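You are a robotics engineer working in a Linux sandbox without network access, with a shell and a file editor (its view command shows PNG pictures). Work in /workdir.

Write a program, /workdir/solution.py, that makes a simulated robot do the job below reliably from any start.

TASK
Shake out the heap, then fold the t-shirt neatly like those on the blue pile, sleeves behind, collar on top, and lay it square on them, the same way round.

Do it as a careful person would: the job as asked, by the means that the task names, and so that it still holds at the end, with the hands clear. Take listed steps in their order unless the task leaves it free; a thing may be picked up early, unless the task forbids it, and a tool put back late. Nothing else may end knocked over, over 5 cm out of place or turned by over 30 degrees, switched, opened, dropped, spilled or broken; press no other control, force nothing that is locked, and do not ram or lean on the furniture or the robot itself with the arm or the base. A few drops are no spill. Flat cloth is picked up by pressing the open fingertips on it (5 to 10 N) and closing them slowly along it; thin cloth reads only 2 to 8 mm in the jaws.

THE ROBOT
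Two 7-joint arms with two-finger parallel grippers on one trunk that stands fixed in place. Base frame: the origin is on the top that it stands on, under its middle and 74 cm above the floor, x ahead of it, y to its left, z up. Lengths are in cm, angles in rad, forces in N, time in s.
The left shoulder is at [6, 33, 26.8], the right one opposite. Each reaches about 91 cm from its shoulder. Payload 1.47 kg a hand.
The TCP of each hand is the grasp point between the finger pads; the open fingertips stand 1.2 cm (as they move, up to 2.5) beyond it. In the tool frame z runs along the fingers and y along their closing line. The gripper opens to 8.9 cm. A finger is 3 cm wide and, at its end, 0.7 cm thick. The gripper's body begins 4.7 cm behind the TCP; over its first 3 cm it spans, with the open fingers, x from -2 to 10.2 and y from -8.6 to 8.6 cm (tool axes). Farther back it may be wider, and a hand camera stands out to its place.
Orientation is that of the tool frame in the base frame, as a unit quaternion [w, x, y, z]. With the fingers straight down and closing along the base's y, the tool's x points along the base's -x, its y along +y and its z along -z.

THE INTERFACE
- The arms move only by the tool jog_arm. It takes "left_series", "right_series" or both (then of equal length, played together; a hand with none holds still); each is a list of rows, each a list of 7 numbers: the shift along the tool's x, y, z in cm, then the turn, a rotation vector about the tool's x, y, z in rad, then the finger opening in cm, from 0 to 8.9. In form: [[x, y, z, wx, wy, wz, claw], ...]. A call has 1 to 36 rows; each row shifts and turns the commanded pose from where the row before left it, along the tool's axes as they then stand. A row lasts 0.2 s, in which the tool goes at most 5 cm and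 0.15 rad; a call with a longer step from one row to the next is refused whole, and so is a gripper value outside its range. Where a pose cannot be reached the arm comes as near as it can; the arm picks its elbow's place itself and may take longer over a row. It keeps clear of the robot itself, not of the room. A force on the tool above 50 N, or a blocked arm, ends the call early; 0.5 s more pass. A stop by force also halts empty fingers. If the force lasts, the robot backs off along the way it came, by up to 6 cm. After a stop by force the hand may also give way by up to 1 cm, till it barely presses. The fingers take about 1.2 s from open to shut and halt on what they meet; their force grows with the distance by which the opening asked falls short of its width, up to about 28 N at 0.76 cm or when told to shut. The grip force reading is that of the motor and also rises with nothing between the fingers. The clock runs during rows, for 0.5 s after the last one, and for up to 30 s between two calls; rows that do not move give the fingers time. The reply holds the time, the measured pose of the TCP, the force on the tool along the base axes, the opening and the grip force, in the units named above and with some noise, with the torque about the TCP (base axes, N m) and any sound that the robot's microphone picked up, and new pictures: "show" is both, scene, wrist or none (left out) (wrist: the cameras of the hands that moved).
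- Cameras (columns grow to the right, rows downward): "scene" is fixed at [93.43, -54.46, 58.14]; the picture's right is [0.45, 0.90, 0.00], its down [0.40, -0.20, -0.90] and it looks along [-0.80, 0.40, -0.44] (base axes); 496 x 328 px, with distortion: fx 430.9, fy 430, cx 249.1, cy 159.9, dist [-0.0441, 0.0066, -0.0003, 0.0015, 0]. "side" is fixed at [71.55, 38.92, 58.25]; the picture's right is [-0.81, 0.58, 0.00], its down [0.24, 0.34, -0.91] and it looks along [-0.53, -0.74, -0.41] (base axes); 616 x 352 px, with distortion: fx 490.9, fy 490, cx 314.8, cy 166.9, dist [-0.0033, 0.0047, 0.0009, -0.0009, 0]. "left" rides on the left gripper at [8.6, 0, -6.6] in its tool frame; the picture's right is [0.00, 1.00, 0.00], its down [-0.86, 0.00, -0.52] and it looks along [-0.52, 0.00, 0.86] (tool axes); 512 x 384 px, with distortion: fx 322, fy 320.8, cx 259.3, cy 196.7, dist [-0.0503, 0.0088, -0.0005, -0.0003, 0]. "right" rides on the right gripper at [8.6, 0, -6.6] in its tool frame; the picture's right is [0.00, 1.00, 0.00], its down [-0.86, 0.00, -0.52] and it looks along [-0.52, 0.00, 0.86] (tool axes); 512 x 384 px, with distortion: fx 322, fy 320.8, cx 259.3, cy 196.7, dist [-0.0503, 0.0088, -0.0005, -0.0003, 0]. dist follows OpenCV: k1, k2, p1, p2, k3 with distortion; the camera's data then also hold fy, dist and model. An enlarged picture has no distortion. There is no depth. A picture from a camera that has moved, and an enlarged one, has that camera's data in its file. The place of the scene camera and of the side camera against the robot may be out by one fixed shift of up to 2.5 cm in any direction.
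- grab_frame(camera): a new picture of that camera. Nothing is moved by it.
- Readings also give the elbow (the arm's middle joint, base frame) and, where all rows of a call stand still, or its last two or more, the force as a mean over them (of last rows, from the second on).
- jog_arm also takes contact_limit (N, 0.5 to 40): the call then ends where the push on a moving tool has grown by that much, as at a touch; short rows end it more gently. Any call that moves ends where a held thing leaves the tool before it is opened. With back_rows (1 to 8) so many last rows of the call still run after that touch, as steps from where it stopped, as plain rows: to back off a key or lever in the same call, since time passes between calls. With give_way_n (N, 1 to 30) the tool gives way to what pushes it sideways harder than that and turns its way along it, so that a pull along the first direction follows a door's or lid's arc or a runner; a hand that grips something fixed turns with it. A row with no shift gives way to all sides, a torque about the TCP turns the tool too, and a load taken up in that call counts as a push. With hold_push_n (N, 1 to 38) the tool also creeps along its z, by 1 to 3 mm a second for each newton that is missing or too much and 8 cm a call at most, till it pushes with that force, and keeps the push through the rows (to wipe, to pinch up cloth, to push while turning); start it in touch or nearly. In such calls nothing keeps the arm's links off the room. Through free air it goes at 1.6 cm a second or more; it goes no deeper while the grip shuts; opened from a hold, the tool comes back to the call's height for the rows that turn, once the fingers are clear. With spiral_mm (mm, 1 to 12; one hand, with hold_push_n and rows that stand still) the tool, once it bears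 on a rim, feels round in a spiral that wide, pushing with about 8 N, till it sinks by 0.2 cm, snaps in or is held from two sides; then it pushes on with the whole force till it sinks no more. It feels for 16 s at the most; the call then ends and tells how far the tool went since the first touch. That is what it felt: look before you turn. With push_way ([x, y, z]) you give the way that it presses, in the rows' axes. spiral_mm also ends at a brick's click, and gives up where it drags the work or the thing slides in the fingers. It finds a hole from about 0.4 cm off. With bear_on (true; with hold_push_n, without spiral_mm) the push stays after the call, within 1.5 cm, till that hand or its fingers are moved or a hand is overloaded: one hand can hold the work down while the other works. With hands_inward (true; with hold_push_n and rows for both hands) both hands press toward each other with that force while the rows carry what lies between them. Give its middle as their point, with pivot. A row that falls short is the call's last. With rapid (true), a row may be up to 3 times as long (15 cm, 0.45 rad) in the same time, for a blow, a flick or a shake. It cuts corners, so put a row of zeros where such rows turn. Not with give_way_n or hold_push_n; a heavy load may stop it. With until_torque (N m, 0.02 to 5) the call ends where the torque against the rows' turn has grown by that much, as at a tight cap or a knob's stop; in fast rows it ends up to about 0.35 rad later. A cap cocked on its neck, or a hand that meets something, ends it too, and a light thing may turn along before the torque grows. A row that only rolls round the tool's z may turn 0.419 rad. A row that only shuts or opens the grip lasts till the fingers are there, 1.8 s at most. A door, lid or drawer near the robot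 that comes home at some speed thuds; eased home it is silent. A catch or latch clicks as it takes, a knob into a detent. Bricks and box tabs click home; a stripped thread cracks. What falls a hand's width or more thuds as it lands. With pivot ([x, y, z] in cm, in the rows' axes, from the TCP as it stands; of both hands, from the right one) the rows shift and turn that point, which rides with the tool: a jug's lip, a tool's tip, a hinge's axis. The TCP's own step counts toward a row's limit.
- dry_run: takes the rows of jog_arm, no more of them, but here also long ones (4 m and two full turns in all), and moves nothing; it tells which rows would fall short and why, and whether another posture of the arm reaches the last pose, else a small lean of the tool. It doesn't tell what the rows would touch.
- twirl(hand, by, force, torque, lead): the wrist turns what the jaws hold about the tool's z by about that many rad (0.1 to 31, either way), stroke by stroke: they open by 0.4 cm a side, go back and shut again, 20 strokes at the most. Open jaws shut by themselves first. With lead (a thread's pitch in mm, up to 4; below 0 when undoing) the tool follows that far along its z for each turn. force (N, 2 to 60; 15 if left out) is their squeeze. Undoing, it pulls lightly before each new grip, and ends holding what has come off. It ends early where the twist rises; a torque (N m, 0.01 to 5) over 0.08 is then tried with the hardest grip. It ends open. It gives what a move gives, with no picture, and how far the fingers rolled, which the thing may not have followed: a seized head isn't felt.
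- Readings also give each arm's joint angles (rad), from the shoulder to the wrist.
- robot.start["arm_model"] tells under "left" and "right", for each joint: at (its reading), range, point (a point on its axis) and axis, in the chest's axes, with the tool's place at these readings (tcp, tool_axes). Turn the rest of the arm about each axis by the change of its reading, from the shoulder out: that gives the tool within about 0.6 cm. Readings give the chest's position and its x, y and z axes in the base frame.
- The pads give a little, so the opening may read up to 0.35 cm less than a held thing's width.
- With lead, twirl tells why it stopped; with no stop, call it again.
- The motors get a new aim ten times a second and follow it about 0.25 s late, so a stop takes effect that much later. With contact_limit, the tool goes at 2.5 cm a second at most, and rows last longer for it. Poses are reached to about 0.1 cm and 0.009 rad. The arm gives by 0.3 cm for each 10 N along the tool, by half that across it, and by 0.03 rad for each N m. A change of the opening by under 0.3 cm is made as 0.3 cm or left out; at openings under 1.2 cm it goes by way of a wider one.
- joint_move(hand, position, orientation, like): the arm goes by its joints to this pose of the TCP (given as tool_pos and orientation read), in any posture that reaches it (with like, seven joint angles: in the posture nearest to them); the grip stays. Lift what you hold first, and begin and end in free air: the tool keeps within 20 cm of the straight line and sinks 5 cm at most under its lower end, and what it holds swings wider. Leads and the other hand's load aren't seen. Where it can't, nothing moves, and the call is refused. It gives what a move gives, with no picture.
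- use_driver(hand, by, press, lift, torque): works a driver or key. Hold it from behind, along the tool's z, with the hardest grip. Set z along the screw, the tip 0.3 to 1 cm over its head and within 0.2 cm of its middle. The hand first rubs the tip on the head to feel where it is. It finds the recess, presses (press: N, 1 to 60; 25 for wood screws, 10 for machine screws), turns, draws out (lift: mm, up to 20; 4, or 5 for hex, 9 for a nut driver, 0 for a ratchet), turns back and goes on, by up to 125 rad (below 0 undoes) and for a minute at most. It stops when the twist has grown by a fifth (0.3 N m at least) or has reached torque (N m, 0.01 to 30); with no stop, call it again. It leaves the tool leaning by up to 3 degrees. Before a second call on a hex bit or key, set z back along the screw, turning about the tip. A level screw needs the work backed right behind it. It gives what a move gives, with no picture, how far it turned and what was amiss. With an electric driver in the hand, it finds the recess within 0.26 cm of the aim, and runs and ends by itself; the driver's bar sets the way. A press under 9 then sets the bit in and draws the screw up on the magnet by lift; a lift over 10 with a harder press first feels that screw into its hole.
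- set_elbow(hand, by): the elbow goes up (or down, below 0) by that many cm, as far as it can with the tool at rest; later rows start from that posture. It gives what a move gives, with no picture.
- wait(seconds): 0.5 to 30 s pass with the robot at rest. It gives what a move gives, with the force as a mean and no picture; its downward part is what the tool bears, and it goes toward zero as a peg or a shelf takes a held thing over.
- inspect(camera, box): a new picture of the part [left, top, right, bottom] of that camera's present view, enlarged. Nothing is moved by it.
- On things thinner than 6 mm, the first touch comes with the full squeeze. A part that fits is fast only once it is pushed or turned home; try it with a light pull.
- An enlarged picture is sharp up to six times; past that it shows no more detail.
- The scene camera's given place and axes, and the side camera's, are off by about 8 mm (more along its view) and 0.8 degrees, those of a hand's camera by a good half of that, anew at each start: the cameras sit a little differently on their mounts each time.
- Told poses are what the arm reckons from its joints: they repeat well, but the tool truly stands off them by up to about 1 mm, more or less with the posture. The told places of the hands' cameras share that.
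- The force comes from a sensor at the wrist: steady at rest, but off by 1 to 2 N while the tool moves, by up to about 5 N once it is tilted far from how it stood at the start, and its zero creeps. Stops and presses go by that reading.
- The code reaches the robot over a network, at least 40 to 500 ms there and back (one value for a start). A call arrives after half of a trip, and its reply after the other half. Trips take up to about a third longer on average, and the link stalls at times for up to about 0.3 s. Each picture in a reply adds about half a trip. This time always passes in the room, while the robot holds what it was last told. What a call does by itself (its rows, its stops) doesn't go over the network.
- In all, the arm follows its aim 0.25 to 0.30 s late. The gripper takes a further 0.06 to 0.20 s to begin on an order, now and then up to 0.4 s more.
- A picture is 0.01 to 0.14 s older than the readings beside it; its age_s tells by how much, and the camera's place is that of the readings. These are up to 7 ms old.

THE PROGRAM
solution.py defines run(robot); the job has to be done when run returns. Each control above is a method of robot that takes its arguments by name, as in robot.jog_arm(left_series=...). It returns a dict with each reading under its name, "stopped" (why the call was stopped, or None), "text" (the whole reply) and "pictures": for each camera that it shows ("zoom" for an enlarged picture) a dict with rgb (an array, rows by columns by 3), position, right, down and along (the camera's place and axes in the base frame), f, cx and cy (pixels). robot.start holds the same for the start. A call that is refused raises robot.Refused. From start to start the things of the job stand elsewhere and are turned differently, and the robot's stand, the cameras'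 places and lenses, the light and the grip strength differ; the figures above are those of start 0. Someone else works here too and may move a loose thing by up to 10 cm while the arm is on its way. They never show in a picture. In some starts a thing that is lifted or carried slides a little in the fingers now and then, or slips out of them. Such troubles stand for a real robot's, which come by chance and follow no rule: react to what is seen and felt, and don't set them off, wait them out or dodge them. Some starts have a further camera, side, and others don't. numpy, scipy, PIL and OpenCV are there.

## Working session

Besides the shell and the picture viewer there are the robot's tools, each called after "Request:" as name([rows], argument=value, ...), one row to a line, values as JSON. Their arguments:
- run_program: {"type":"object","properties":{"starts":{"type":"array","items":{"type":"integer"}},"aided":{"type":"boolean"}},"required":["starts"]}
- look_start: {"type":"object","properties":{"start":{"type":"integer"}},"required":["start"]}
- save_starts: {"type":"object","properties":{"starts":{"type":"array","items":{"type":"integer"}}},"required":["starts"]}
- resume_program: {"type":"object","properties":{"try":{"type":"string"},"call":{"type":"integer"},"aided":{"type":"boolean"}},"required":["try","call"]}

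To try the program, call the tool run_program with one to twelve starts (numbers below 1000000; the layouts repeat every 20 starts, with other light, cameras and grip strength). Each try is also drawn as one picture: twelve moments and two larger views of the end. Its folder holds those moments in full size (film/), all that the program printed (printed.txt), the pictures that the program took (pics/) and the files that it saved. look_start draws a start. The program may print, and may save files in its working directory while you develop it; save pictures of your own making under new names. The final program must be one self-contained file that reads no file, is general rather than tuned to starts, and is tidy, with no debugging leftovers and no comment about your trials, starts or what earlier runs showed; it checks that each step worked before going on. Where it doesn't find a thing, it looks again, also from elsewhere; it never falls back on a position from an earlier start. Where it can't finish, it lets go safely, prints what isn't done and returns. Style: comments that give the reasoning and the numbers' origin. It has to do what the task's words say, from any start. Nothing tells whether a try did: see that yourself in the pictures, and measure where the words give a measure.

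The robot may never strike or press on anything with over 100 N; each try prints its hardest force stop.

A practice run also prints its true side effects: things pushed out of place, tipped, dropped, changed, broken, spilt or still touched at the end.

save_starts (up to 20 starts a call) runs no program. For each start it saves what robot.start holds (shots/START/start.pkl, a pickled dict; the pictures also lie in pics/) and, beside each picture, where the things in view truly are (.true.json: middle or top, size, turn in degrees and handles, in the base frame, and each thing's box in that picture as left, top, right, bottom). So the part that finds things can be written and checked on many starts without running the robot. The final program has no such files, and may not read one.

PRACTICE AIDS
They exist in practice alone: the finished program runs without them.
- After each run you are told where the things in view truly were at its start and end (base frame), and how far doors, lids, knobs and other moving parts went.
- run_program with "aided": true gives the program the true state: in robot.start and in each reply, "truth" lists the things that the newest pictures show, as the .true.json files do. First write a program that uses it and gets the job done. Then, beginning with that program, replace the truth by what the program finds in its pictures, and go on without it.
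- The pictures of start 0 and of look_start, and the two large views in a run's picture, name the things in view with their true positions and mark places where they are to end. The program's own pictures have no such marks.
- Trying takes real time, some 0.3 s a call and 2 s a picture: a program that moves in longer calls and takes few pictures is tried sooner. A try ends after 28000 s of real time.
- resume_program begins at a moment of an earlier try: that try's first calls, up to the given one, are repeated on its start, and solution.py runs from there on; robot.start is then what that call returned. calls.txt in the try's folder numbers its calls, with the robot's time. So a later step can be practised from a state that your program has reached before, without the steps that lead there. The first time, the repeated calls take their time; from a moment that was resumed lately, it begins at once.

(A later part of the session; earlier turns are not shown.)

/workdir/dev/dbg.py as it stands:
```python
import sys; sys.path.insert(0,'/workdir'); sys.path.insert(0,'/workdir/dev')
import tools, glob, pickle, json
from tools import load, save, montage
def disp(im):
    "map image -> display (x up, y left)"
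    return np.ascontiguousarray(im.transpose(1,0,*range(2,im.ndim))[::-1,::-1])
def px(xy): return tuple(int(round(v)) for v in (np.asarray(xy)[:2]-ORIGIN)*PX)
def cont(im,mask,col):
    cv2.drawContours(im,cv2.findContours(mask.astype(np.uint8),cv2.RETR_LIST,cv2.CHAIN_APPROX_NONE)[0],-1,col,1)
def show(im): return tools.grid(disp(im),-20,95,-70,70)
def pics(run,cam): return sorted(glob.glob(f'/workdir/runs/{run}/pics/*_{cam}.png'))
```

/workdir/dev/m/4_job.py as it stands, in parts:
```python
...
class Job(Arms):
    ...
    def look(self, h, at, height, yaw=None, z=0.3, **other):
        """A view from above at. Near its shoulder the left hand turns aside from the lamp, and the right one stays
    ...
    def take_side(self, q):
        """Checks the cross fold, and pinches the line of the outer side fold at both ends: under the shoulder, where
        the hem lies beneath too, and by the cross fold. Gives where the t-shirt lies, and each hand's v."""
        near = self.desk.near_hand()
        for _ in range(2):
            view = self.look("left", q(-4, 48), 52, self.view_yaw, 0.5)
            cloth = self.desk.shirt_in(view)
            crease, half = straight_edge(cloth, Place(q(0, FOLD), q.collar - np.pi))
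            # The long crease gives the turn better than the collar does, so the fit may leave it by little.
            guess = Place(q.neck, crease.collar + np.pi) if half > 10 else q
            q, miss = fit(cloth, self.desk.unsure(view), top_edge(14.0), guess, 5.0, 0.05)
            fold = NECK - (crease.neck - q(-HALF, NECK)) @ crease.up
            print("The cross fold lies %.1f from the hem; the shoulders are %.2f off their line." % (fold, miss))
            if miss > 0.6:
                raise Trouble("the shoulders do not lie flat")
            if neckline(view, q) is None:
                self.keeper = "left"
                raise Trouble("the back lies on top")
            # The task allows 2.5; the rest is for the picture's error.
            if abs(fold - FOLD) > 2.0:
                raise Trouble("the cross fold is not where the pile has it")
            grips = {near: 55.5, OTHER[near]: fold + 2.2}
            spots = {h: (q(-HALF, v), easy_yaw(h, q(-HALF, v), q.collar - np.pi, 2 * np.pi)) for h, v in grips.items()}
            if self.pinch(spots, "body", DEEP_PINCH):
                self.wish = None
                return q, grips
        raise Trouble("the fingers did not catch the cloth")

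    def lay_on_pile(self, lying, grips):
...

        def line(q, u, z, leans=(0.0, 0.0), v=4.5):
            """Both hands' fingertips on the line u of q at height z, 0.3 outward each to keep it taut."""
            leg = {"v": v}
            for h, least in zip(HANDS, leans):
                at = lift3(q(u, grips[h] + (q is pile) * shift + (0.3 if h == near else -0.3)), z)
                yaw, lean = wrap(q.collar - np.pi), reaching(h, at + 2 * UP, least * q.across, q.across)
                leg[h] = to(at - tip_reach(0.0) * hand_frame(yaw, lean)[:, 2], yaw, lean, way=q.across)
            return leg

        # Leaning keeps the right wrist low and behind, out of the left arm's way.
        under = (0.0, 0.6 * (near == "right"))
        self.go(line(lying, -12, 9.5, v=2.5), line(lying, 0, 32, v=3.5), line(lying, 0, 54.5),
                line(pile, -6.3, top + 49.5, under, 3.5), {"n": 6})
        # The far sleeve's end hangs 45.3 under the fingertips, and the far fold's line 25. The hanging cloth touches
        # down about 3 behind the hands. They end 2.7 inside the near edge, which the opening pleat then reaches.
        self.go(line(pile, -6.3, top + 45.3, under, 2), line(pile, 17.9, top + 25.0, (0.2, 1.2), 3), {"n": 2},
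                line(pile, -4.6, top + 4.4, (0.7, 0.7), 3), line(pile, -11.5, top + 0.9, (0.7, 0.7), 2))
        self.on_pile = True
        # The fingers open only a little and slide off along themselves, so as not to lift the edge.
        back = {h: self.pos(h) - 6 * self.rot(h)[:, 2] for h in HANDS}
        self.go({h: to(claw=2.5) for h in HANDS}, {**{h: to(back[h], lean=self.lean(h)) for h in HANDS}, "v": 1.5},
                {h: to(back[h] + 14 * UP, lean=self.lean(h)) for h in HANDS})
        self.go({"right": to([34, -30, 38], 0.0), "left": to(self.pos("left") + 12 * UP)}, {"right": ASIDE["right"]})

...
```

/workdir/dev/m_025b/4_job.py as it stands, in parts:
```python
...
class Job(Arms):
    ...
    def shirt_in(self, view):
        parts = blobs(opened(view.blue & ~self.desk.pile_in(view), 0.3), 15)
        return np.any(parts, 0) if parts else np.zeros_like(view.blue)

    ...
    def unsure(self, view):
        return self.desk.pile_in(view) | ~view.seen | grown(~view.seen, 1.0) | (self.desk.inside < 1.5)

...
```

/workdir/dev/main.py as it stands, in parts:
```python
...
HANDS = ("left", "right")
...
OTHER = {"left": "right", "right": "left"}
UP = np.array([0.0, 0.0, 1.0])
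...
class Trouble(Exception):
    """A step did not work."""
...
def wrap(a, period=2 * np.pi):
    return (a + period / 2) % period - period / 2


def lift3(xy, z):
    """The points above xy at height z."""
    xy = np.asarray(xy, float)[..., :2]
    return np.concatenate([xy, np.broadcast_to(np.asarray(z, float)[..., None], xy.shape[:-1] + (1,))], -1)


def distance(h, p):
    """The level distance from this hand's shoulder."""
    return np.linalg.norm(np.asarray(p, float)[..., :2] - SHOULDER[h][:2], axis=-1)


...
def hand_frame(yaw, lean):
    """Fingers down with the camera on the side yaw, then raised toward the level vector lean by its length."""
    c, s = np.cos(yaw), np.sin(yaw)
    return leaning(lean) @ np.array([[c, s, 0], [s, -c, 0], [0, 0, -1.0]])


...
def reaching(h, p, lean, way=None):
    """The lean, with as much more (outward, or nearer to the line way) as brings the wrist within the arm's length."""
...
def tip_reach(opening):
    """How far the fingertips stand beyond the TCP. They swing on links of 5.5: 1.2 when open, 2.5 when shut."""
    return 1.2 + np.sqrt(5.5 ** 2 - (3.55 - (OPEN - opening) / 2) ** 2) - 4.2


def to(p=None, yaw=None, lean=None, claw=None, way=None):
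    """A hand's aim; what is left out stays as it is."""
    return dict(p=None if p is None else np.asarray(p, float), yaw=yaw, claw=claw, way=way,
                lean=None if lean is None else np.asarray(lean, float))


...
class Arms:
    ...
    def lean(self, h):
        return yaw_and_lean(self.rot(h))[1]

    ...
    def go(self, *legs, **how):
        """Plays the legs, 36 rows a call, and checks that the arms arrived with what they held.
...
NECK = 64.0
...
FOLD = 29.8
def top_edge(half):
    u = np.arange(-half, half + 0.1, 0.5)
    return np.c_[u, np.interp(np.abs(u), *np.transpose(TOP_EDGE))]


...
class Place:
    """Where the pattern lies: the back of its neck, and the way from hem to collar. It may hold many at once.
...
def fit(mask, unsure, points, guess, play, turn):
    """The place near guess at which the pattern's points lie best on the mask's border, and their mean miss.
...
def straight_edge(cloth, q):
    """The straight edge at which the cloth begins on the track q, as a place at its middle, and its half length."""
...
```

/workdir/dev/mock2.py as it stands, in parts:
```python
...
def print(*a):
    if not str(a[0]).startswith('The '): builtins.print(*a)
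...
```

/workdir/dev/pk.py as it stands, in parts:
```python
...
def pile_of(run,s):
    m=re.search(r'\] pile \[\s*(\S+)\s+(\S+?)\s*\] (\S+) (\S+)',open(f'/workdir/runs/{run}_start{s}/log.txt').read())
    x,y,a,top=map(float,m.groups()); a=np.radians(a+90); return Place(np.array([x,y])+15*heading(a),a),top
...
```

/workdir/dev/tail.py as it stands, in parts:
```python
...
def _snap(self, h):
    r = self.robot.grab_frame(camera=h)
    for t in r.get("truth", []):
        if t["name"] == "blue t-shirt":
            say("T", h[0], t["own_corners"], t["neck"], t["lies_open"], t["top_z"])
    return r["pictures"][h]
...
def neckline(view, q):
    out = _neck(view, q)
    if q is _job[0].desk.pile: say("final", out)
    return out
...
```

```bash
cd /workdir/dev; cat > jl.py <<'E'
exec(open('/workdir/dev/sn.py').read().split("if __name__")[0])
exec(open('/workdir/dev/pk.py').read().split("ims=[]")[0].split('\n',1)[1])
for arg in sys.argv[1:]:
    run,s=arg.split(':'); q,top=pile_of(run,s); near="right" if q.up[1]<.35 else "left"
    grips={near:55.5,OTHER[near]:32}; under=(0,0.6*(near=="right"))
    print(arg,near)
    for u,z,leans in((-6.3,45.3,under),(5.8,35,(0.1,0.6+under[1]/2)),(17.9,25,(0.2,1.2)),(-4.6,4.4,(.7,.7))):
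        o=[]
        for h,least in zip(HANDS,leans):
            at=lift3(q(u,grips[h]),top+z); lean=reaching(h,at+2*UP,least*q.across,q.across)
            o.append('%s d%.0f across %.2f up %.2f'%(h[0],distance(h,at),lean@q.across,lean@q.up))
        print('  ',u,z,*o)
E
python3 jl.py 026:{4,14,13,16,10} 025:{0,9}; cat mock2.py | head -80
```

```text
026:4 left
   -6.3 45.3 l d48 across 0.05 up -0.13 r d62 across 0.50 up -0.08
   5.8 35 l d52 across 0.10 up 0.00 r d73 across 0.63 up -0.00
   17.9 25 l d57 across 0.20 up 0.00 r d84 across 1.20 up 0.00
   -4.6 4.4 l d49 across 0.70 up 0.00 r d63 across 0.70 up 0.00
026:14 left
   -6.3 45.3 l d54 across 0.06 up -0.28 r d64 across 0.58 up -0.12
   5.8 35 l d56 across 0.12 up -0.02 r d75 across 0.73 up -0.02
   17.9 25 l d61 across 0.20 up 0.00 r d85 across 1.37 up -0.02
   -4.6 4.4 l d54 across 0.70 up 0.00 r d66 across 0.70 up 0.00
026:13 right
   -6.3 45.3 l d52 across -0.13 up -0.21 r d61 across 0.60 up 0.00
   5.8 35 l d51 across 0.10 up 0.00 r d72 across 0.90 up 0.00
   17.9 25 l d53 across 0.20 up 0.00 r d84 across 1.20 up 0.00
   -4.6 4.4 l d52 across 0.70 up 0.00 r d63 across 0.70 up 0.00
026:16 right
   -6.3 45.3 l d55 across -0.17 up -0.27 r d63 across 0.60 up 0.00
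   5.8 35 l d54 across 0.10 up 0.00 r d73 across 0.90 up 0.00
   17.9 25 l d55 across 0.20 up 0.00 r d85 across 1.20 up 0.00
   -4.6 4.4 l d55 across 0.70 up 0.00 r d64 across 0.70 up 0.00
026:10 right
   -6.3 45.3 l d48 across -0.07 up -0.10 r d60 across 0.60 up 0.00
   5.8 35 l d47 across 0.10 up 0.00 r d71 across 0.90 up 0.00
   17.9 25 l d49 across 0.20 up 0.00 r d83 across 1.20 up 0.00
   -4.6 4.4 l d47 across 0.70 up 0.00 r d61 across 0.70 up 0.00
025:0 left
   -6.3 45.3 l d51 across 0.09 up -0.19 r d61 across 0.48 up -0.08
   5.8 35 l d54 across 0.10 up 0.00 r d72 across 0.61 up -0.00
   17.9 25 l d60 across 0.20 up 0.00 r d83 across 1.20 up -0.00
   -4.6 4.4 l d51 across 0.70 up -0.00 r d63 across 0.70 up -0.00
025:9 left
   -6.3 45.3 l d54 across 0.01 up -0.28 r d59 across 0.43 up -0.10
   5.8 35 l d55 across 0.10 up 0.00 r d69 across 0.60 up 0.00
   17.9 25 l d59 across 0.20 up 0.00 r d80 across 1.20 up 0.00
   -4.6 4.4 l d54 across 0.70 up 0.00 r d61 across 0.70 up 0.00
import sys,os,inspect
exec(open('/workdir/dev/p1.py').read().split("if __name__")[0]); exec(open('/workdir/dev/armk.py').read())
def segd(a,b,c,d):
    t=np.linspace(0,1,8)[:,None]; return np.linalg.norm((a+t*(b-a))[:,None]-(c+t*(d-c))[None],axis=-1).min()
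def fill(P):
    m=np.zeros(GRID.shape[:2],np.uint8); cv2.fillPoly(m,[np.round((np.asarray(P)-ORIGIN)*PX).astype(np.int32)],1); return m>0
def frames(): return {f.function:f.frame.f_locals for f in inspect.stack(0)[::-1]}
import builtins
def print(*a):
    if not str(a[0]).startswith('The '): builtins.print(*a)
class Mock:
    class Refused(Exception): pass
    def __init__(s,sid):
        s.sid=sid; s.start=d=pickle.load(open(f'/workdir/shots/{sid}/start.pkl','rb')); s.r=dict(d); s.n=0; s.k=0; s.w=0
        s.A={h:Arm(d['arm_model'][h],np.array(d['chest position'])) for h in HANDS}
        s.q={h:np.array(d[h+'_joint angles']) for h in HANDS}
        s.P={h:s.A[h].forward(s.q[h])[:2] for h in HANDS}
        s.desk,s.V=desk_of(sid); s.heap=blobs(s.V[0].blue|s.V[1].blue,100)[1]; s.t=0
        s.panel=(np.array([.08,-.94,-.33]),-66.3) if s.desk.pile.up[1]>.35 else (np.array([.75,-.574,-.326]),-57.)
    def out(s,why=None):
        for h in HANDS:
            p,R=s.P[h]; x,y,z,w=Rotation.from_matrix(R).as_quat()
            s.r[h+'_tool_pos']=p.tolist(); s.r[h+'_orientation']=[w,x,y,z]
        s.r['stopped']=why; return dict(s.r)
    def check(s):
        C={}
        for h in HANDS:
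            at,M,pts,_=s.A[h].forward(s.q[h]); C[h]=[pts[0],pts[3],pts[5],pts[6],at-5*M[:,2],at-7*M[:,2]+6*M[:,0]]
        pan=min(s.panel[0]@p-s.panel[1] for p in C['left'][1:])
        gap=min(segd(*C['left'][i:i+2],*C['right'][j:j+2]) for i in range(5) for j in range(5))
        pole=min(segd(*C[h][i:i+2],np.zeros(3),100*UP) for i in range(5) for h in HANDS)
        return pan,gap,pole
    def jog_arm(s,left_series=None,right_series=None,**kw):
        ser={'left':left_series,'right':right_series}; worst={h:0 for h in HANDS}; cl=[]; c0=s.check()[0]; dq=0; why=None; F=frames(); j7=0
        for i in range(len(left_series or right_series)):
            s.t+=.2
            for h in HANDS:
                if ser[h]:
                    r=np.array(ser[h][i]); p,R=s.P[h]; k=3 if kw.get('rapid') else 1
                    assert np.linalg.norm(r[:3])<=5*k and np.linalg.norm(r[3:6])<=.15*k
                    s.P[h]=(p+R@r[:3],R@Rotation.from_rotvec(r[3:6]).as_matrix()); s.r[h+'_opening']=max(r[6],.4)
                    q0=s.q[h].copy(); q0[2]*=0.9
                    q,e=s.A[h].solve(*s.P[h],q0,25); dq=max(dq,np.abs(q-s.q[h]).max()/k); s.q[h]=q; worst[h]=max(worst[h],e); j7=max(j7,abs(q[6]))
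            cl.append(s.check())
            if 'stretch' in F and np.linalg.norm(s.P['left'][0]-s.P['right'][0])>{86:SEQ[s.k][0],52:45}.get(F['stretch']['most'],40.5): why='as much as was asked'; s.k+=F['stretch']['most']==86; break
            if 'feel' in F and 'contact_limit' in kw and s.P['left'][0][2]<6.3: why='as much as was asked'; break
        cl=np.array(cl); cl[:,0]+=99*(cl[:,0]>c0-.7); cl=np.min(cl,0); s.n+=1; s.t+=.7
        bad=max(worst.values())>0.5 or cl[0]<(13 if s.desk.pile.up[1]>.35 else 10.5) or cl[1]<14 or cl[2]<13 or dq>0.45 or j7>2.9
        if bad or os.environ.get('ALL'): print('  ',s.n,len(left_series or right_series),'/'.join([k for k in F if hasattr(Job,k) and k not in('work','go')]),'ik',*[round(w,1) for w in worst.values()],'pan %.0f gap %.0f pole %.0f'%tuple(cl),'dq %.2f j7 %.1f'%(dq,j7),*[np.round(s.P[h][0]).astype(int) for h in HANDS])
        return s.out(why)
    def wait(s,seconds):
        s.w+=1; s.t+=.7; f=0
        if s.w%2==0: f=SEQ[s.k][1]; s.k+=1
        return dict(s.out(),left_force=[0,0,f],right_force=[0,0,0])
    def joint_move(s,hand,position,orientation,like):
        w,x,y,z=orientation; s.P[hand]=(np.array(position),Rotation.from_quat([x,y,z,w]).as_matrix())
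        s.q[hand],e=s.A[hand].solve(*s.P[hand],like,200); return s.out()
    def grab_frame(s,camera):
        F=frames(); p,R=s.P[camera]; pic=dict(s.start['pictures'][camera])
        pic.update(position=p+R@CAM_AT,right=R[:,1],down=R@[-.856,0,-.517],along=R@[-.517,0,.856])
        uv=np.stack(np.meshgrid(np.arange(0,512,2),np.arange(0,384,2)),-1).reshape(-1,2)
        K=np.array([[pic["f"],0,pic["cx"]],[0,pic.get("fy",pic["f"]),pic["cy"]],[0,0,1.0]])
        n=cv2.undistortPoints(uv.astype(float).reshape(-1,1,2),K,np.asarray(pic["dist"],float))[:,0]; r=n[:,:1]*pic["right"]+n[:,1:]*pic["down"]+pic["along"]
        at=lambda m,z: sample(m,pic['position']+r*((z-pic['position'][2])/np.minimum(r[:,2],-.01))[:,None])>.5
        m=s.heap
        if 'find_corner' in F: L=F['find_corner']; o=L['out']; t=np.array([-o[1],o[0]]); m=fill([L['near'],L['near']-14*o+12*t,L['near']-14*o-12*t])
        elif 'find_hem' in F: m=fill(F['find_hem']['q'].of([(-23.5,64),(23.5,64),(23.5,34),(-23.5,34)]))
        elif 'take_side' in F: m=fill(F['take_side']['q'].of([(u,max(v,FOLD)) for u,v in SH]))
        elif 'lies_neatly' in F: m=s.desk.off_pile<0
        pm=fill(s.desk.pile.of(PILE)); im=np.zeros((len(r),3),np.uint8); im[:]=(140,90,50); im[at(s.desk.table,0)]=190; im[at(m,.5)|at(pm,3.9)|at(pm,0)]=(50,70,170)
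        pic['rgb']=cv2.resize(im.reshape(192,256,3),(512,384)); return dict(s.out(),pictures={camera:pic})
neckline=lambda v,q:np.zeros(2)
ATTEMPTS=1
for sid in map(int,sys.argv[1:]):
    print(sid); m=Mock(sid); SEQ=[(70,0),(63,0),(43,0),(43,0)]; mode=os.environ.get('M','')
    if not mode: run(m)
    else:
      j=Job(m)
      try:
        V=j.survey()
```

```bash
cd /workdir/dev; python3 pk.py 025:0 025:9 024:0 025:2 025:15 024:8
```

```text
(no output)
```

View /workdir/v/o.jpg

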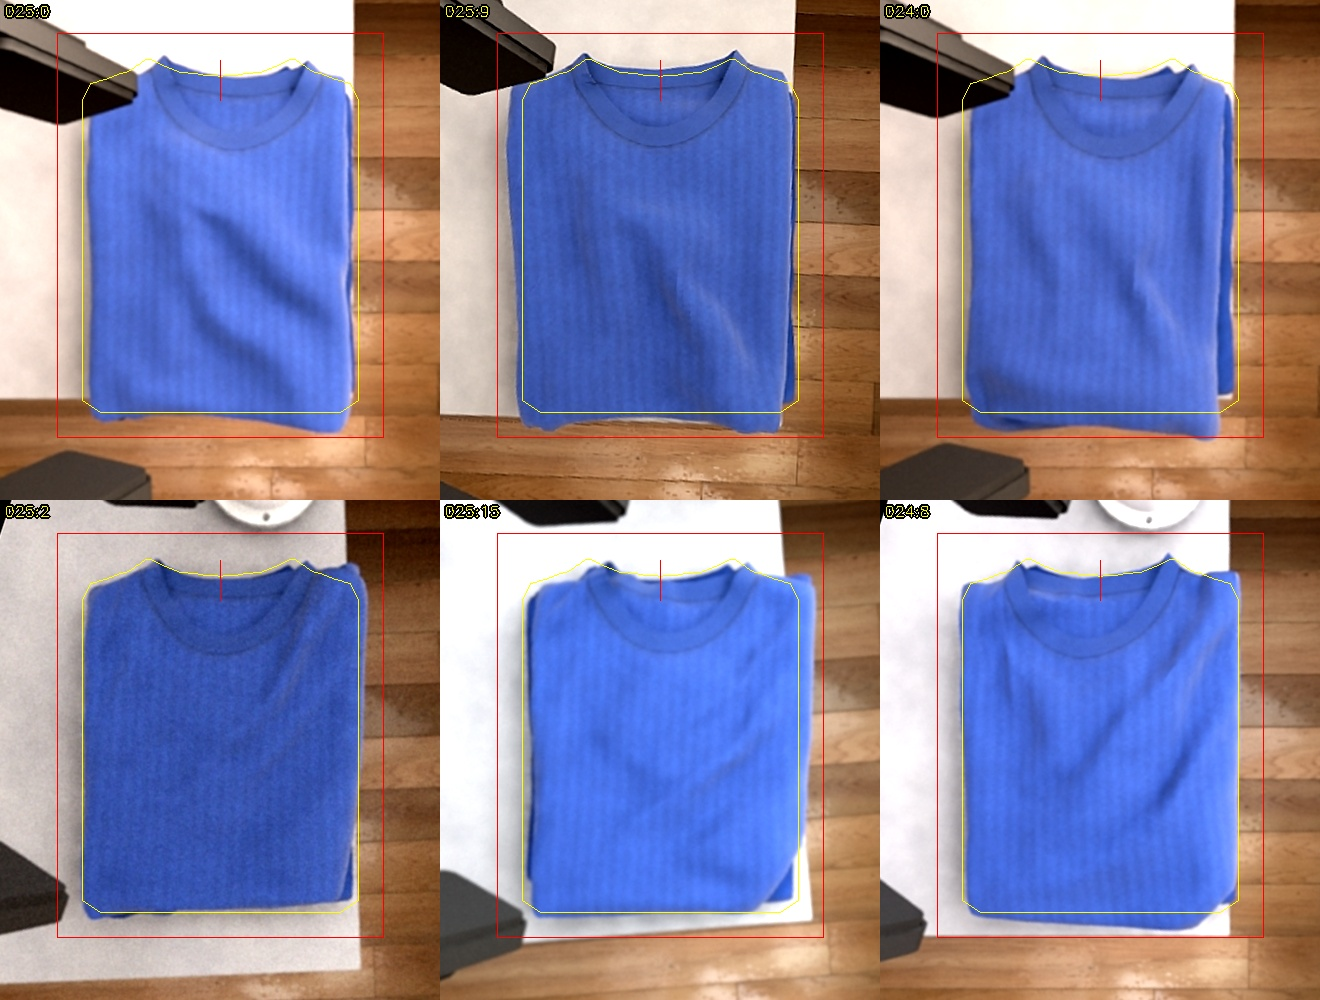

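```bash
cd /workdir/dev; python3 - <<'E'
p='m/4_job.py'; s=open(p).read()
def rep(a,b):
    global s
    assert s.count(a)==1,a; s=s.replace(a,b)
rep('''            view = self.look("left", q(-4, 48), 52, self.view_yaw, 0.5)
            cloth = self.desk.shirt_in(view)
            crease, half = straight_edge(cloth, Place(q(0, FOLD), q.collar - np.pi))
            # The long crease gives the turn better than the collar does, so the fit may leave it by little.
            guess = Place(q.neck, crease.collar + np.pi) if half > 10 else q
            q, miss = fit(cloth, self.desk.unsure(view), top_edge(14.0), guess, 5.0, 0.05)
''','''            view = self.look("left", q(-4, 51), 52, self.view_yaw, 0.5)
            cloth = self.desk.shirt_in(view)
            # Within 6 of the pile the cloth climbs, and so appears out of place.
            crease, half = straight_edge(cloth & (self.desk.off_pile > 6), Place(q(0, FOLD), q.collar - np.pi))
            # The crease is to lie square on the pile, so the fit may turn away from it by little.
            guess = Place(q.neck, crease.collar + np.pi) if half > 7 else q
            q, miss = fit(cloth, self.desk.unsure(view), top_edge(14.0), guess, 5.0, 0.025)
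''')
rep('''            if neckline(view, q) is None:
                self.keeper = "left"
                raise Trouble("the back lies on top")
''','''            off = neckline(view, q)
            if off is None:
                self.keeper = "left"
                raise Trouble("the back lies on top")
            # A rucked shoulder misleads the outline more than the neckline, so that counts double for the middle.
            q = Place(q(off[0] * 2 / 3, NECK), q.collar)
''')
a=s.index('        def line(q, u, z, leans'); b=s.index('        self.on_pile = True\n        # The fingers open only')
s=s[:a]+'''        def line(q, u, z, leans=(0.0, 0.0), v=4.5, stiff=2.0):
            """Both hands' fingertips on the line u of q at height z, 0.3 outward each to keep it taut. Hanging cloth
            runs on along the fingers for the length stiff before it drops, so a hand that leans is set back."""
            leg = {"v": v}
            for h, least in zip(HANDS, leans):
                at = lift3(q(u, grips[h] + (q is pile) * shift + (0.3 if h == near else -0.3)), z)
                yaw, lean = wrap(q.collar - np.pi), reaching(h, at + 2 * UP, least * q.across, q.across)
                fingers = hand_frame(yaw, lean)[:, 2]
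                leg[h] = to(at - tip_reach(0.0) * fingers - stiff * (fingers + UP), yaw, lean, way=q.across)
            return leg

        # The right hand must lean to reach. The left one leans alike, so that the cloth hangs square, unless its
        # forearm has to stay above the right hand.
        first, far = ((0.0, 0.6), (0.2, 1.2)) if near == "right" else ((0.6, 0.6), (1.3, 1.3))
        self.go(line(lying, -12, 9.5, v=2.5), line(lying, 0, 32, v=3.5), line(lying, 0, 54.5),
                line(pile, -4.9, top + 49.5, first, 3.5), {"n": 6})
        # The far sleeve's end hangs 45.5 under the fingertips, and the far fold's line 25.7. The cloth touches down
        # 3 to 5 behind the hands. They end 2.7 inside the near edge, which the opening pleat then reaches.
        self.go(line(pile, -4.9, top + 45.5, first, 2), line(pile, 19.9, top + 25.7, far, 3), {"n": 2},
                line(pile, -4.6, top + 4.4, (0.7, 0.7), 3, 0.0), line(pile, -11.5, top + 0.9, (0.7, 0.7), 2, 0.0))
'''+s[b:]
open(p,'w').write(s)
p='tail.py'; s=open(p).read()
rep('t["lies_open"], t["top_z"])','t["lies_open"], t["top_z"], "C", t["corners"])')
open(p,'w').write(s)
E
./mk tail.py; python3 mock2.py 14 4 0 17 9 7 11 18 2>&1 | tail -50
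```

```text
14
Done: the t-shirt lies folded on the pile.
   calls 72 t 226
4
Done: the t-shirt lies folded on the pile.
   calls 72 t 226
0
Done: the t-shirt lies folded on the pile.
   calls 72 t 226
17
   13 26 attempt/shake_out/take_lowest/call ik 0.0 0 pan 24 gap 36 pole 13 dq 0.11 j7 1.2 [61 -7 43] [ 36 -53  42]
Done: the t-shirt lies folded on the pile.
   calls 72 t 225
9
   13 26 attempt/shake_out/take_lowest/call ik 0.0 0 pan 24 gap 36 pole 13 dq 0.11 j7 1.3 [61 -8 43] [ 36 -53  42]
Done: the t-shirt lies folded on the pile.
   calls 72 t 228
7
Traceback (most recent call last):
  File "/workdir/dev/mock2.py", line 75, in <module>
    print(sid); m=Mock(sid); SEQ=[(70,0),(63,0),(43,0),(43,0)]; mode=os.environ.get('M','')
                  ~~~~^^^^^
  File "/workdir/dev/mock2.py", line 18, in __init__
    s.desk,s.V=desk_of(sid); s.heap=blobs(s.V[0].blue|s.V[1].blue,100)[1]; s.t=0
               ~~~~~~~^^^^^
  File "<string>", line 8, in desk_of
IndexError: list index out of range
```

```bash
cd /workdir/dev; ALL=1 python3 mock2.py 14 0 2 15 2>&1 | grep -E "lay_on|^[0-9]"
```

```text
14
   66 31 attempt/lay_on_pile/call ik 0.0 0.0 pan 20 gap 18 pole 19 dq 0.16 j7 0.8 [48  1 54] [ 67 -16  54]
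   67 29 attempt/lay_on_pile/call ik 0.0 0.0 pan 25 gap 18 pole 24 dq 0.17 j7 0.8 [45 -4  6] [ 64 -20   6]
   68 9 attempt/lay_on_pile/call ik 0.0 0.0 pan 33 gap 19 pole 22 dq 0.13 j7 0.8 [43 -7 25] [ 61 -23  25]
   69 15 attempt/lay_on_pile/call ik 0.0 0.0 pan 27 gap 15 pole 23 dq 0.21 j7 0.7 [43 -7 37] [ 36 -53  42]
0
   66 31 attempt/lay_on_pile/call ik 0.0 0.0 pan 17 gap 18 pole 17 dq 0.21 j7 0.9 [45  3 55] [ 63 -14  55]
   67 29 attempt/lay_on_pile/call ik 0.0 0.0 pan 23 gap 19 pole 23 dq 0.27 j7 0.9 [42 -1  6] [ 60 -18   6]
   68 9 attempt/lay_on_pile/call ik 0.0 0.0 pan 28 gap 19 pole 21 dq 0.17 j7 0.8 [39 -4 25] [ 57 -21  25]
   69 15 attempt/lay_on_pile/call ik 0.0 0.0 pan 23 gap 17 pole 22 dq 0.23 j7 0.7 [39 -4 37] [ 36 -53  42]
2
   66 30 attempt/lay_on_pile/call ik 0.0 0.0 pan 29 gap 15 pole 21 dq 0.26 j7 1.1 [51 22 55] [27 20 55]
   67 31 attempt/lay_on_pile/call ik 0.0 0.0 pan 26 gap 15 pole 18 dq 0.31 j7 1.1 [52 14  6] [27 14  6]
   68 9 attempt/lay_on_pile/call ik 0.0 0.0 pan 43 gap 16 pole 19 dq 0.53 j7 1.0 [51 10 25] [27 10 25]
   69 16 attempt/lay_on_pile/call ik 0.0 0.0 pan 33 gap 18 pole 25 dq 0.25 j7 1.1 [51 10 37] [ 36 -53  42]
15
   66 31 attempt/lay_on_pile/call ik 0.0 0.0 pan 29 gap 15 pole 23 dq 0.22 j7 1.1 [55 22 55] [32 20 55]
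   67 31 attempt/lay_on_pile/call ik 0.0 0.0 pan 129 gap 15 pole 20 dq 0.20 j7 1.1 [56 13  6] [31 14  6]
   68 9 attempt/lay_on_pile/call ik 0.0 0.0 pan 47 gap 14 pole 22 dq 0.24 j7 0.9 [56  9 25] [31 10 25]
   69 16 attempt/lay_on_pile/call ik 0.0 0.0 pan 37 gap 16 pole 24 dq 0.25 j7 0.6 [56  9 37] [ 36 -53  42]
```

Request:
run_program(starts=[14,4,17,7,11,18], aided=true)

```text
start 14: the program ran to its end; ended at 318 s after 86 calls; force stops 0; side effects: none; picture: runs/027_start14/film.png
truly, at the start (base frame, cm): blue t-shirt middle [40.0, -33.3, 4.4], its own corners (two of the hem, then the upper outer ends) [[48.4, -37.8, 0.4], [38.1, -34.3, 0.2], [53.9, -27.0, 1.2], [42.4, -42.1, 0.1]], the middle of its top edge [32.6, -24.5, 0.4], 12% lying open; folded blue t-shirt middle [59.2, 1.3, 2.9], turned 50.0 degrees; folded blue t-shirt middle [57.4, 1.6, 0.9], turned 47.0 degrees
truly, at the end (base frame, cm): blue t-shirt middle [60.7, 0.1, 5.3], its own corners (two of the hem, then the upper outer ends) [[48.2, 2.8, 5.4], [52.5, 6.7, 5.5], [52.6, 3.3, 4.0], [60.7, 6.9, 5.0]], the middle of its top edge [46.1, 12.1, 4.1], 29% lying open; folded blue t-shirt middle [59.2, 1.2, 2.9], turned 50.0 degrees; folded blue t-shirt middle [57.4, 1.6, 0.9], turned 47.0 degrees

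start 4: the program ran to its end; ended at 343 s after 101 calls; force stops 0; side effects: cook tee is still touched; picture: runs/027_start4/film.png
truly, at the start (base frame, cm): blue t-shirt middle [32.5, -26.3, 4.4], its own corners (two of the hem, then the upper outer ends) [[39.2, -33.0, 0.4], [30.3, -26.7, 0.2], [47.5, -24.1, 1.2], [32.3, -35.4, 0.1]], the middle of its top edge [27.8, -15.7, 0.4], 12% lying open; folded blue t-shirt middle [54.9, 5.8, 2.9], turned 48.0 degrees; folded blue t-shirt middle [53.3, 6.4, 0.9], turned 45.0 degrees
truly, at the end (base frame, cm): blue t-shirt middle [35.0, -7.9, 64.1], its own corners (two of the hem, then the upper outer ends) [[28.7, -8.6, 64.7], [42.8, -6.9, 40.4], [40.7, -14.0, 34.4], [27.0, -6.6, 68.7]], the middle of its top edge [34.9, 2.6, 54.4], 9% lying open; folded blue t-shirt middle [54.9, 5.8, 2.9], turned 48.0 degrees; folded blue t-shirt middle [53.3, 6.4, 0.9], turned 45.0 degrees

start 17: the program ran to its end; ended at 350 s after 108 calls; force stops 0; side effects: cook tee is still touched; picture: runs/027_start17/film.png
truly, at the start (base frame, cm): blue t-shirt middle [25.1, -27.6, 4.4], its own corners (two of the hem, then the upper outer ends) [[33.7, -31.6, 0.5], [23.2, -28.7, 0.2], [38.5, -20.4, 1.2], [28.1, -36.3, 0.1]], the middle of its top edge [17.1, -19.3, 0.4], 12% lying open; folded blue t-shirt middle [53.1, 0.7, 2.9], turned 49.0 degrees; folded blue t-shirt middle [51.4, 1.1, 0.9], turned 46.0 degrees
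truly, at the end (base frame, cm): blue t-shirt middle [31.1, -31.9, 50.7], its own corners (two of the hem, then the upper outer ends) [[29.1, -23.6, 37.6], [38.0, 6.3, 61.3], [34.8, -17.3, 22.3], [25.2, -71.2, 65.7]], the middle of its top edge [29.8, -50.3, 35.3], 15% lying open

start 7: the program ran to its end; ended at 291 s after 87 calls; force stops 0; side effects: none; picture: runs/027_start7/film.png
truly, at the start (base frame, cm): blue t-shirt middle [39.7, -10.4, 4.4], its own corners (two of the hem, then the upper outer ends) [[49.2, -10.5, 0.5], [38.5, -12.2, 0.2], [48.9, 1.6, 1.2], [46.0, -17.1, 0.1]], the middle of its top edge [29.0, -6.2, 0.4], 12% lying open; folded blue t-shirt middle [40.5, 27.0, 2.9], turned 87.0 degrees; folded blue t-shirt middle [38.8, 27.1, 0.9], turned 84.0 degrees
truly, at the end (base frame, cm): blue t-shirt middle [42.4, 27.0, 5.3], its own corners (two of the hem, then the upper outer ends) [[29.7, 25.9, 5.2], [29.6, 31.7, 4.1], [37.4, 23.9, 4.0], [37.7, 33.2, 4.8]], the middle of its top edge [24.4, 28.9, 4.1], 27% lying open; folded blue t-shirt middle [40.5, 27.1, 2.9], turned 87.0 degrees; folded blue t-shirt middle [38.8, 27.2, 0.9], turned 84.0 degrees

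start 11: the program ran to its end; ended at 287 s after 87 calls; force stops 0; side effects: none; picture: runs/027_start11/film.png
truly, at the start (base frame, cm): blue t-shirt middle [40.8, -10.1, 4.4], its own corners (two of the hem, then the upper outer ends) [[50.0, -8.0, 0.5], [40.0, -12.2, 0.2], [47.0, 3.7, 1.2], [48.5, -15.1, 0.1]], the middle of its top edge [29.4, -8.5, 0.4], 12% lying open; folded blue t-shirt middle [40.0, 27.0, 2.9], turned 89.0 degrees; folded blue t-shirt middle [38.3, 26.7, 0.9], turned 87.0 degrees
truly, at the end (base frame, cm): blue t-shirt middle [42.3, 27.7, 5.2], its own corners (two of the hem, then the upper outer ends) [[29.9, 26.9, 4.7], [30.0, 31.8, 4.1], [38.3, 25.0, 4.0], [35.9, 32.1, 5.2]], the middle of its top edge [23.8, 28.5, 4.1], 29% lying open; folded blue t-shirt middle [40.0, 27.0, 2.9], turned 90.0 degrees; folded blue t-shirt middle [38.3, 26.7, 0.9], turned 87.0 degrees

start 18: the program ran to its end; ended at 295 s after 86 calls; force stops 0; side effects: none; picture: runs/027_start18/film.png
truly, at the start (base frame, cm): blue t-shirt middle [43.9, -12.5, 4.4], its own corners (two of the hem, then the upper outer ends) [[53.3, -12.8, 0.4], [42.6, -14.3, 0.2], [53.3, -0.7, 1.2], [50.0, -19.3, 0.1]], the middle of its top edge [33.2, -8.1, 0.4], 12% lying open; folded blue t-shirt middle [39.7, 29.0, 2.9], turned 92.0 degrees; folded blue t-shirt middle [38.0, 28.4, 0.9], turned 89.0 degrees
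truly, at the end (base frame, cm): blue t-shirt middle [41.5, 29.8, 5.2], its own corners (two of the hem, then the upper outer ends) [[28.4, 30.5, 4.2], [28.7, 35.7, 4.1], [37.7, 26.3, 4.0], [36.0, 36.1, 5.4]], the middle of its top edge [23.7, 29.5, 4.1], 28% lying open; folded blue t-shirt middle [39.7, 29.0, 2.9], turned 92.0 degrees; folded blue t-shirt middle [38.0, 28.4, 0.9], turned 89.0 degrees
```

```bash
cd /workdir; ./lg 027 14 4 17 7 11 18; cd dev; sed -i "s/\] T (\\\\w) (\\\\\[\\\\\[.\*?\\\\\]\\\\\])/&/" sn.py; python3 pk.py 027:14 027:7 027:11 027:18
```

```text
== 14
22 pile [58.6 1.2] 49.5 3.88;40 pinched sleeve l 0.43;71 pinched hem r 0.59;84 span 70.7;117 pinched sleeve r 0.43;129 span 65.4;179 pinched hem l 0.49 r 0.43;187 span 43.2;217 pinched body l 0.29;230 pinched body r 0.36;268 crossed 29.2 miss 0.46;281 pinched body l 0.68 r 0.65;308 final [-0.5 0.75];317 collar -0.5 across and 0.8 along out 2.1.;317 Done: the t-shirt lies folded on the pile.;
== 4
18 pile [55. 5.9] 47.6 3.95;34 pinched sleeve l 0.49;65 pinched hem r 0.35;80 span 76.1;111 pinched sleeve r 0.59;122 span 64.7;171 pinched hem l 0.45 r 0.35;179 span 43.9;209 pinched body l 0.38;221 pinched body r 0.35;251 crossed 28.9 miss 0.29;265 pinched body l 0.66 r 0.77;289 final [1. 0.25];289 At 289 s Starting again: the t-shirt does not lie neatly on the pile. | l [53,2,42] o8.89 r [36,-53,42] o8.89 q3 -0.7 -0.8;294 final [1.25 0.25];305 pinched body l 0.35;334 pinched hem r 0.53;342 CRASH cap | l [52,22,36] o8.86 r [31,-9,88] o0.53 q3 -0.3 0.2;
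== 17
19 pile [53. 0.8] 48.2 3.89;35 pinched sleeve l 0.61;67 pinched hem r 0.65;83 span 76.2;109 pinched sleeve r 0.49;121 span 64.0;159 pinched hem l 3.99 r 3.99;178 pinched hem l 3.99 r 3.99;178 At 178 s Starting again: the fingers did not catch the hem. | l [31,4,16] o3.99 r [37,-35,16] o3.99 q3 -0.2 -1.1;211 pinched sleeve l 0.34;243 pinched hem r 0.46;258 span 76.6;291 pinched sleeve r 0.34;300 span 53.9;304 At 304 s Starting again: the hands do not hold the two ends of the hem. | l [34,-4,68] o0.19 r [26,-58,68] o0.34 q3 -0.4 -0.5;335 pinched hem r 0.42;350 span 75.6;350 CRASH cap | l [35,6,68] o0.19 r [24,-68,68] o0.42 q3 -0.2 -0.6;
== 7
19 pile [40.3 26.9] 86.4 3.84;35 pinched sleeve l 0.47;63 pinched hem r 0.45;78 span 76.1;110 pinched sleeve r 0.40;122 span 66.0;165 pinched hem l 0.35 r 0.45;172 span 43.1;199 pinched body l 0.35;216 pinched body r 0.35;247 crossed 30.4 miss 0.34;260 pinched body r 0.72 l 0.60;284 final [0.75 1. ];290 collar 0.8 across and 1.0 along out 0.8.;290 Done: the t-shirt lies folded on the pile.;
== 11
20 pile [39.6 27.3] 89.5 3.88;35 pinched sleeve l 0.53;65 pinched hem r 0.35;80 span 76.4;111 pinched sleeve r 0.45;123 span 66.9;162 pinched hem l 0.38 r 0.35;170 span 44.2;196 pinched body l 0.38;213 pinched body r 0.35;245 crossed 28.9 miss 0.33;257 pinched body r 0.66 l 0.63;281 final [0.5 0.25];287 collar 0.5 across and 0.2 along out 2.0.;287 Done: the t-shirt lies folded on the pile.;
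== 18
21 pile [40.1 29.1] 91.2 3.9;39 pinched sleeve l 0.47;68 pinched hem r 0.44;82 span 71.9;110 pinched sleeve r 0.32;122 span 64.8;163 pinched hem l 0.36 r 0.36;170 span 44.7;202 pinched body l 0.36;214 pinched body r 0.44;247 crossed 30.3 miss 0.35;263 pinched body r 0.68 l 0.65;288 final [0.5 0.25];295 collar 0.5 across and 0.2 along out 1.2.;295 Done: the t-shirt lies folded on the pile.;
```

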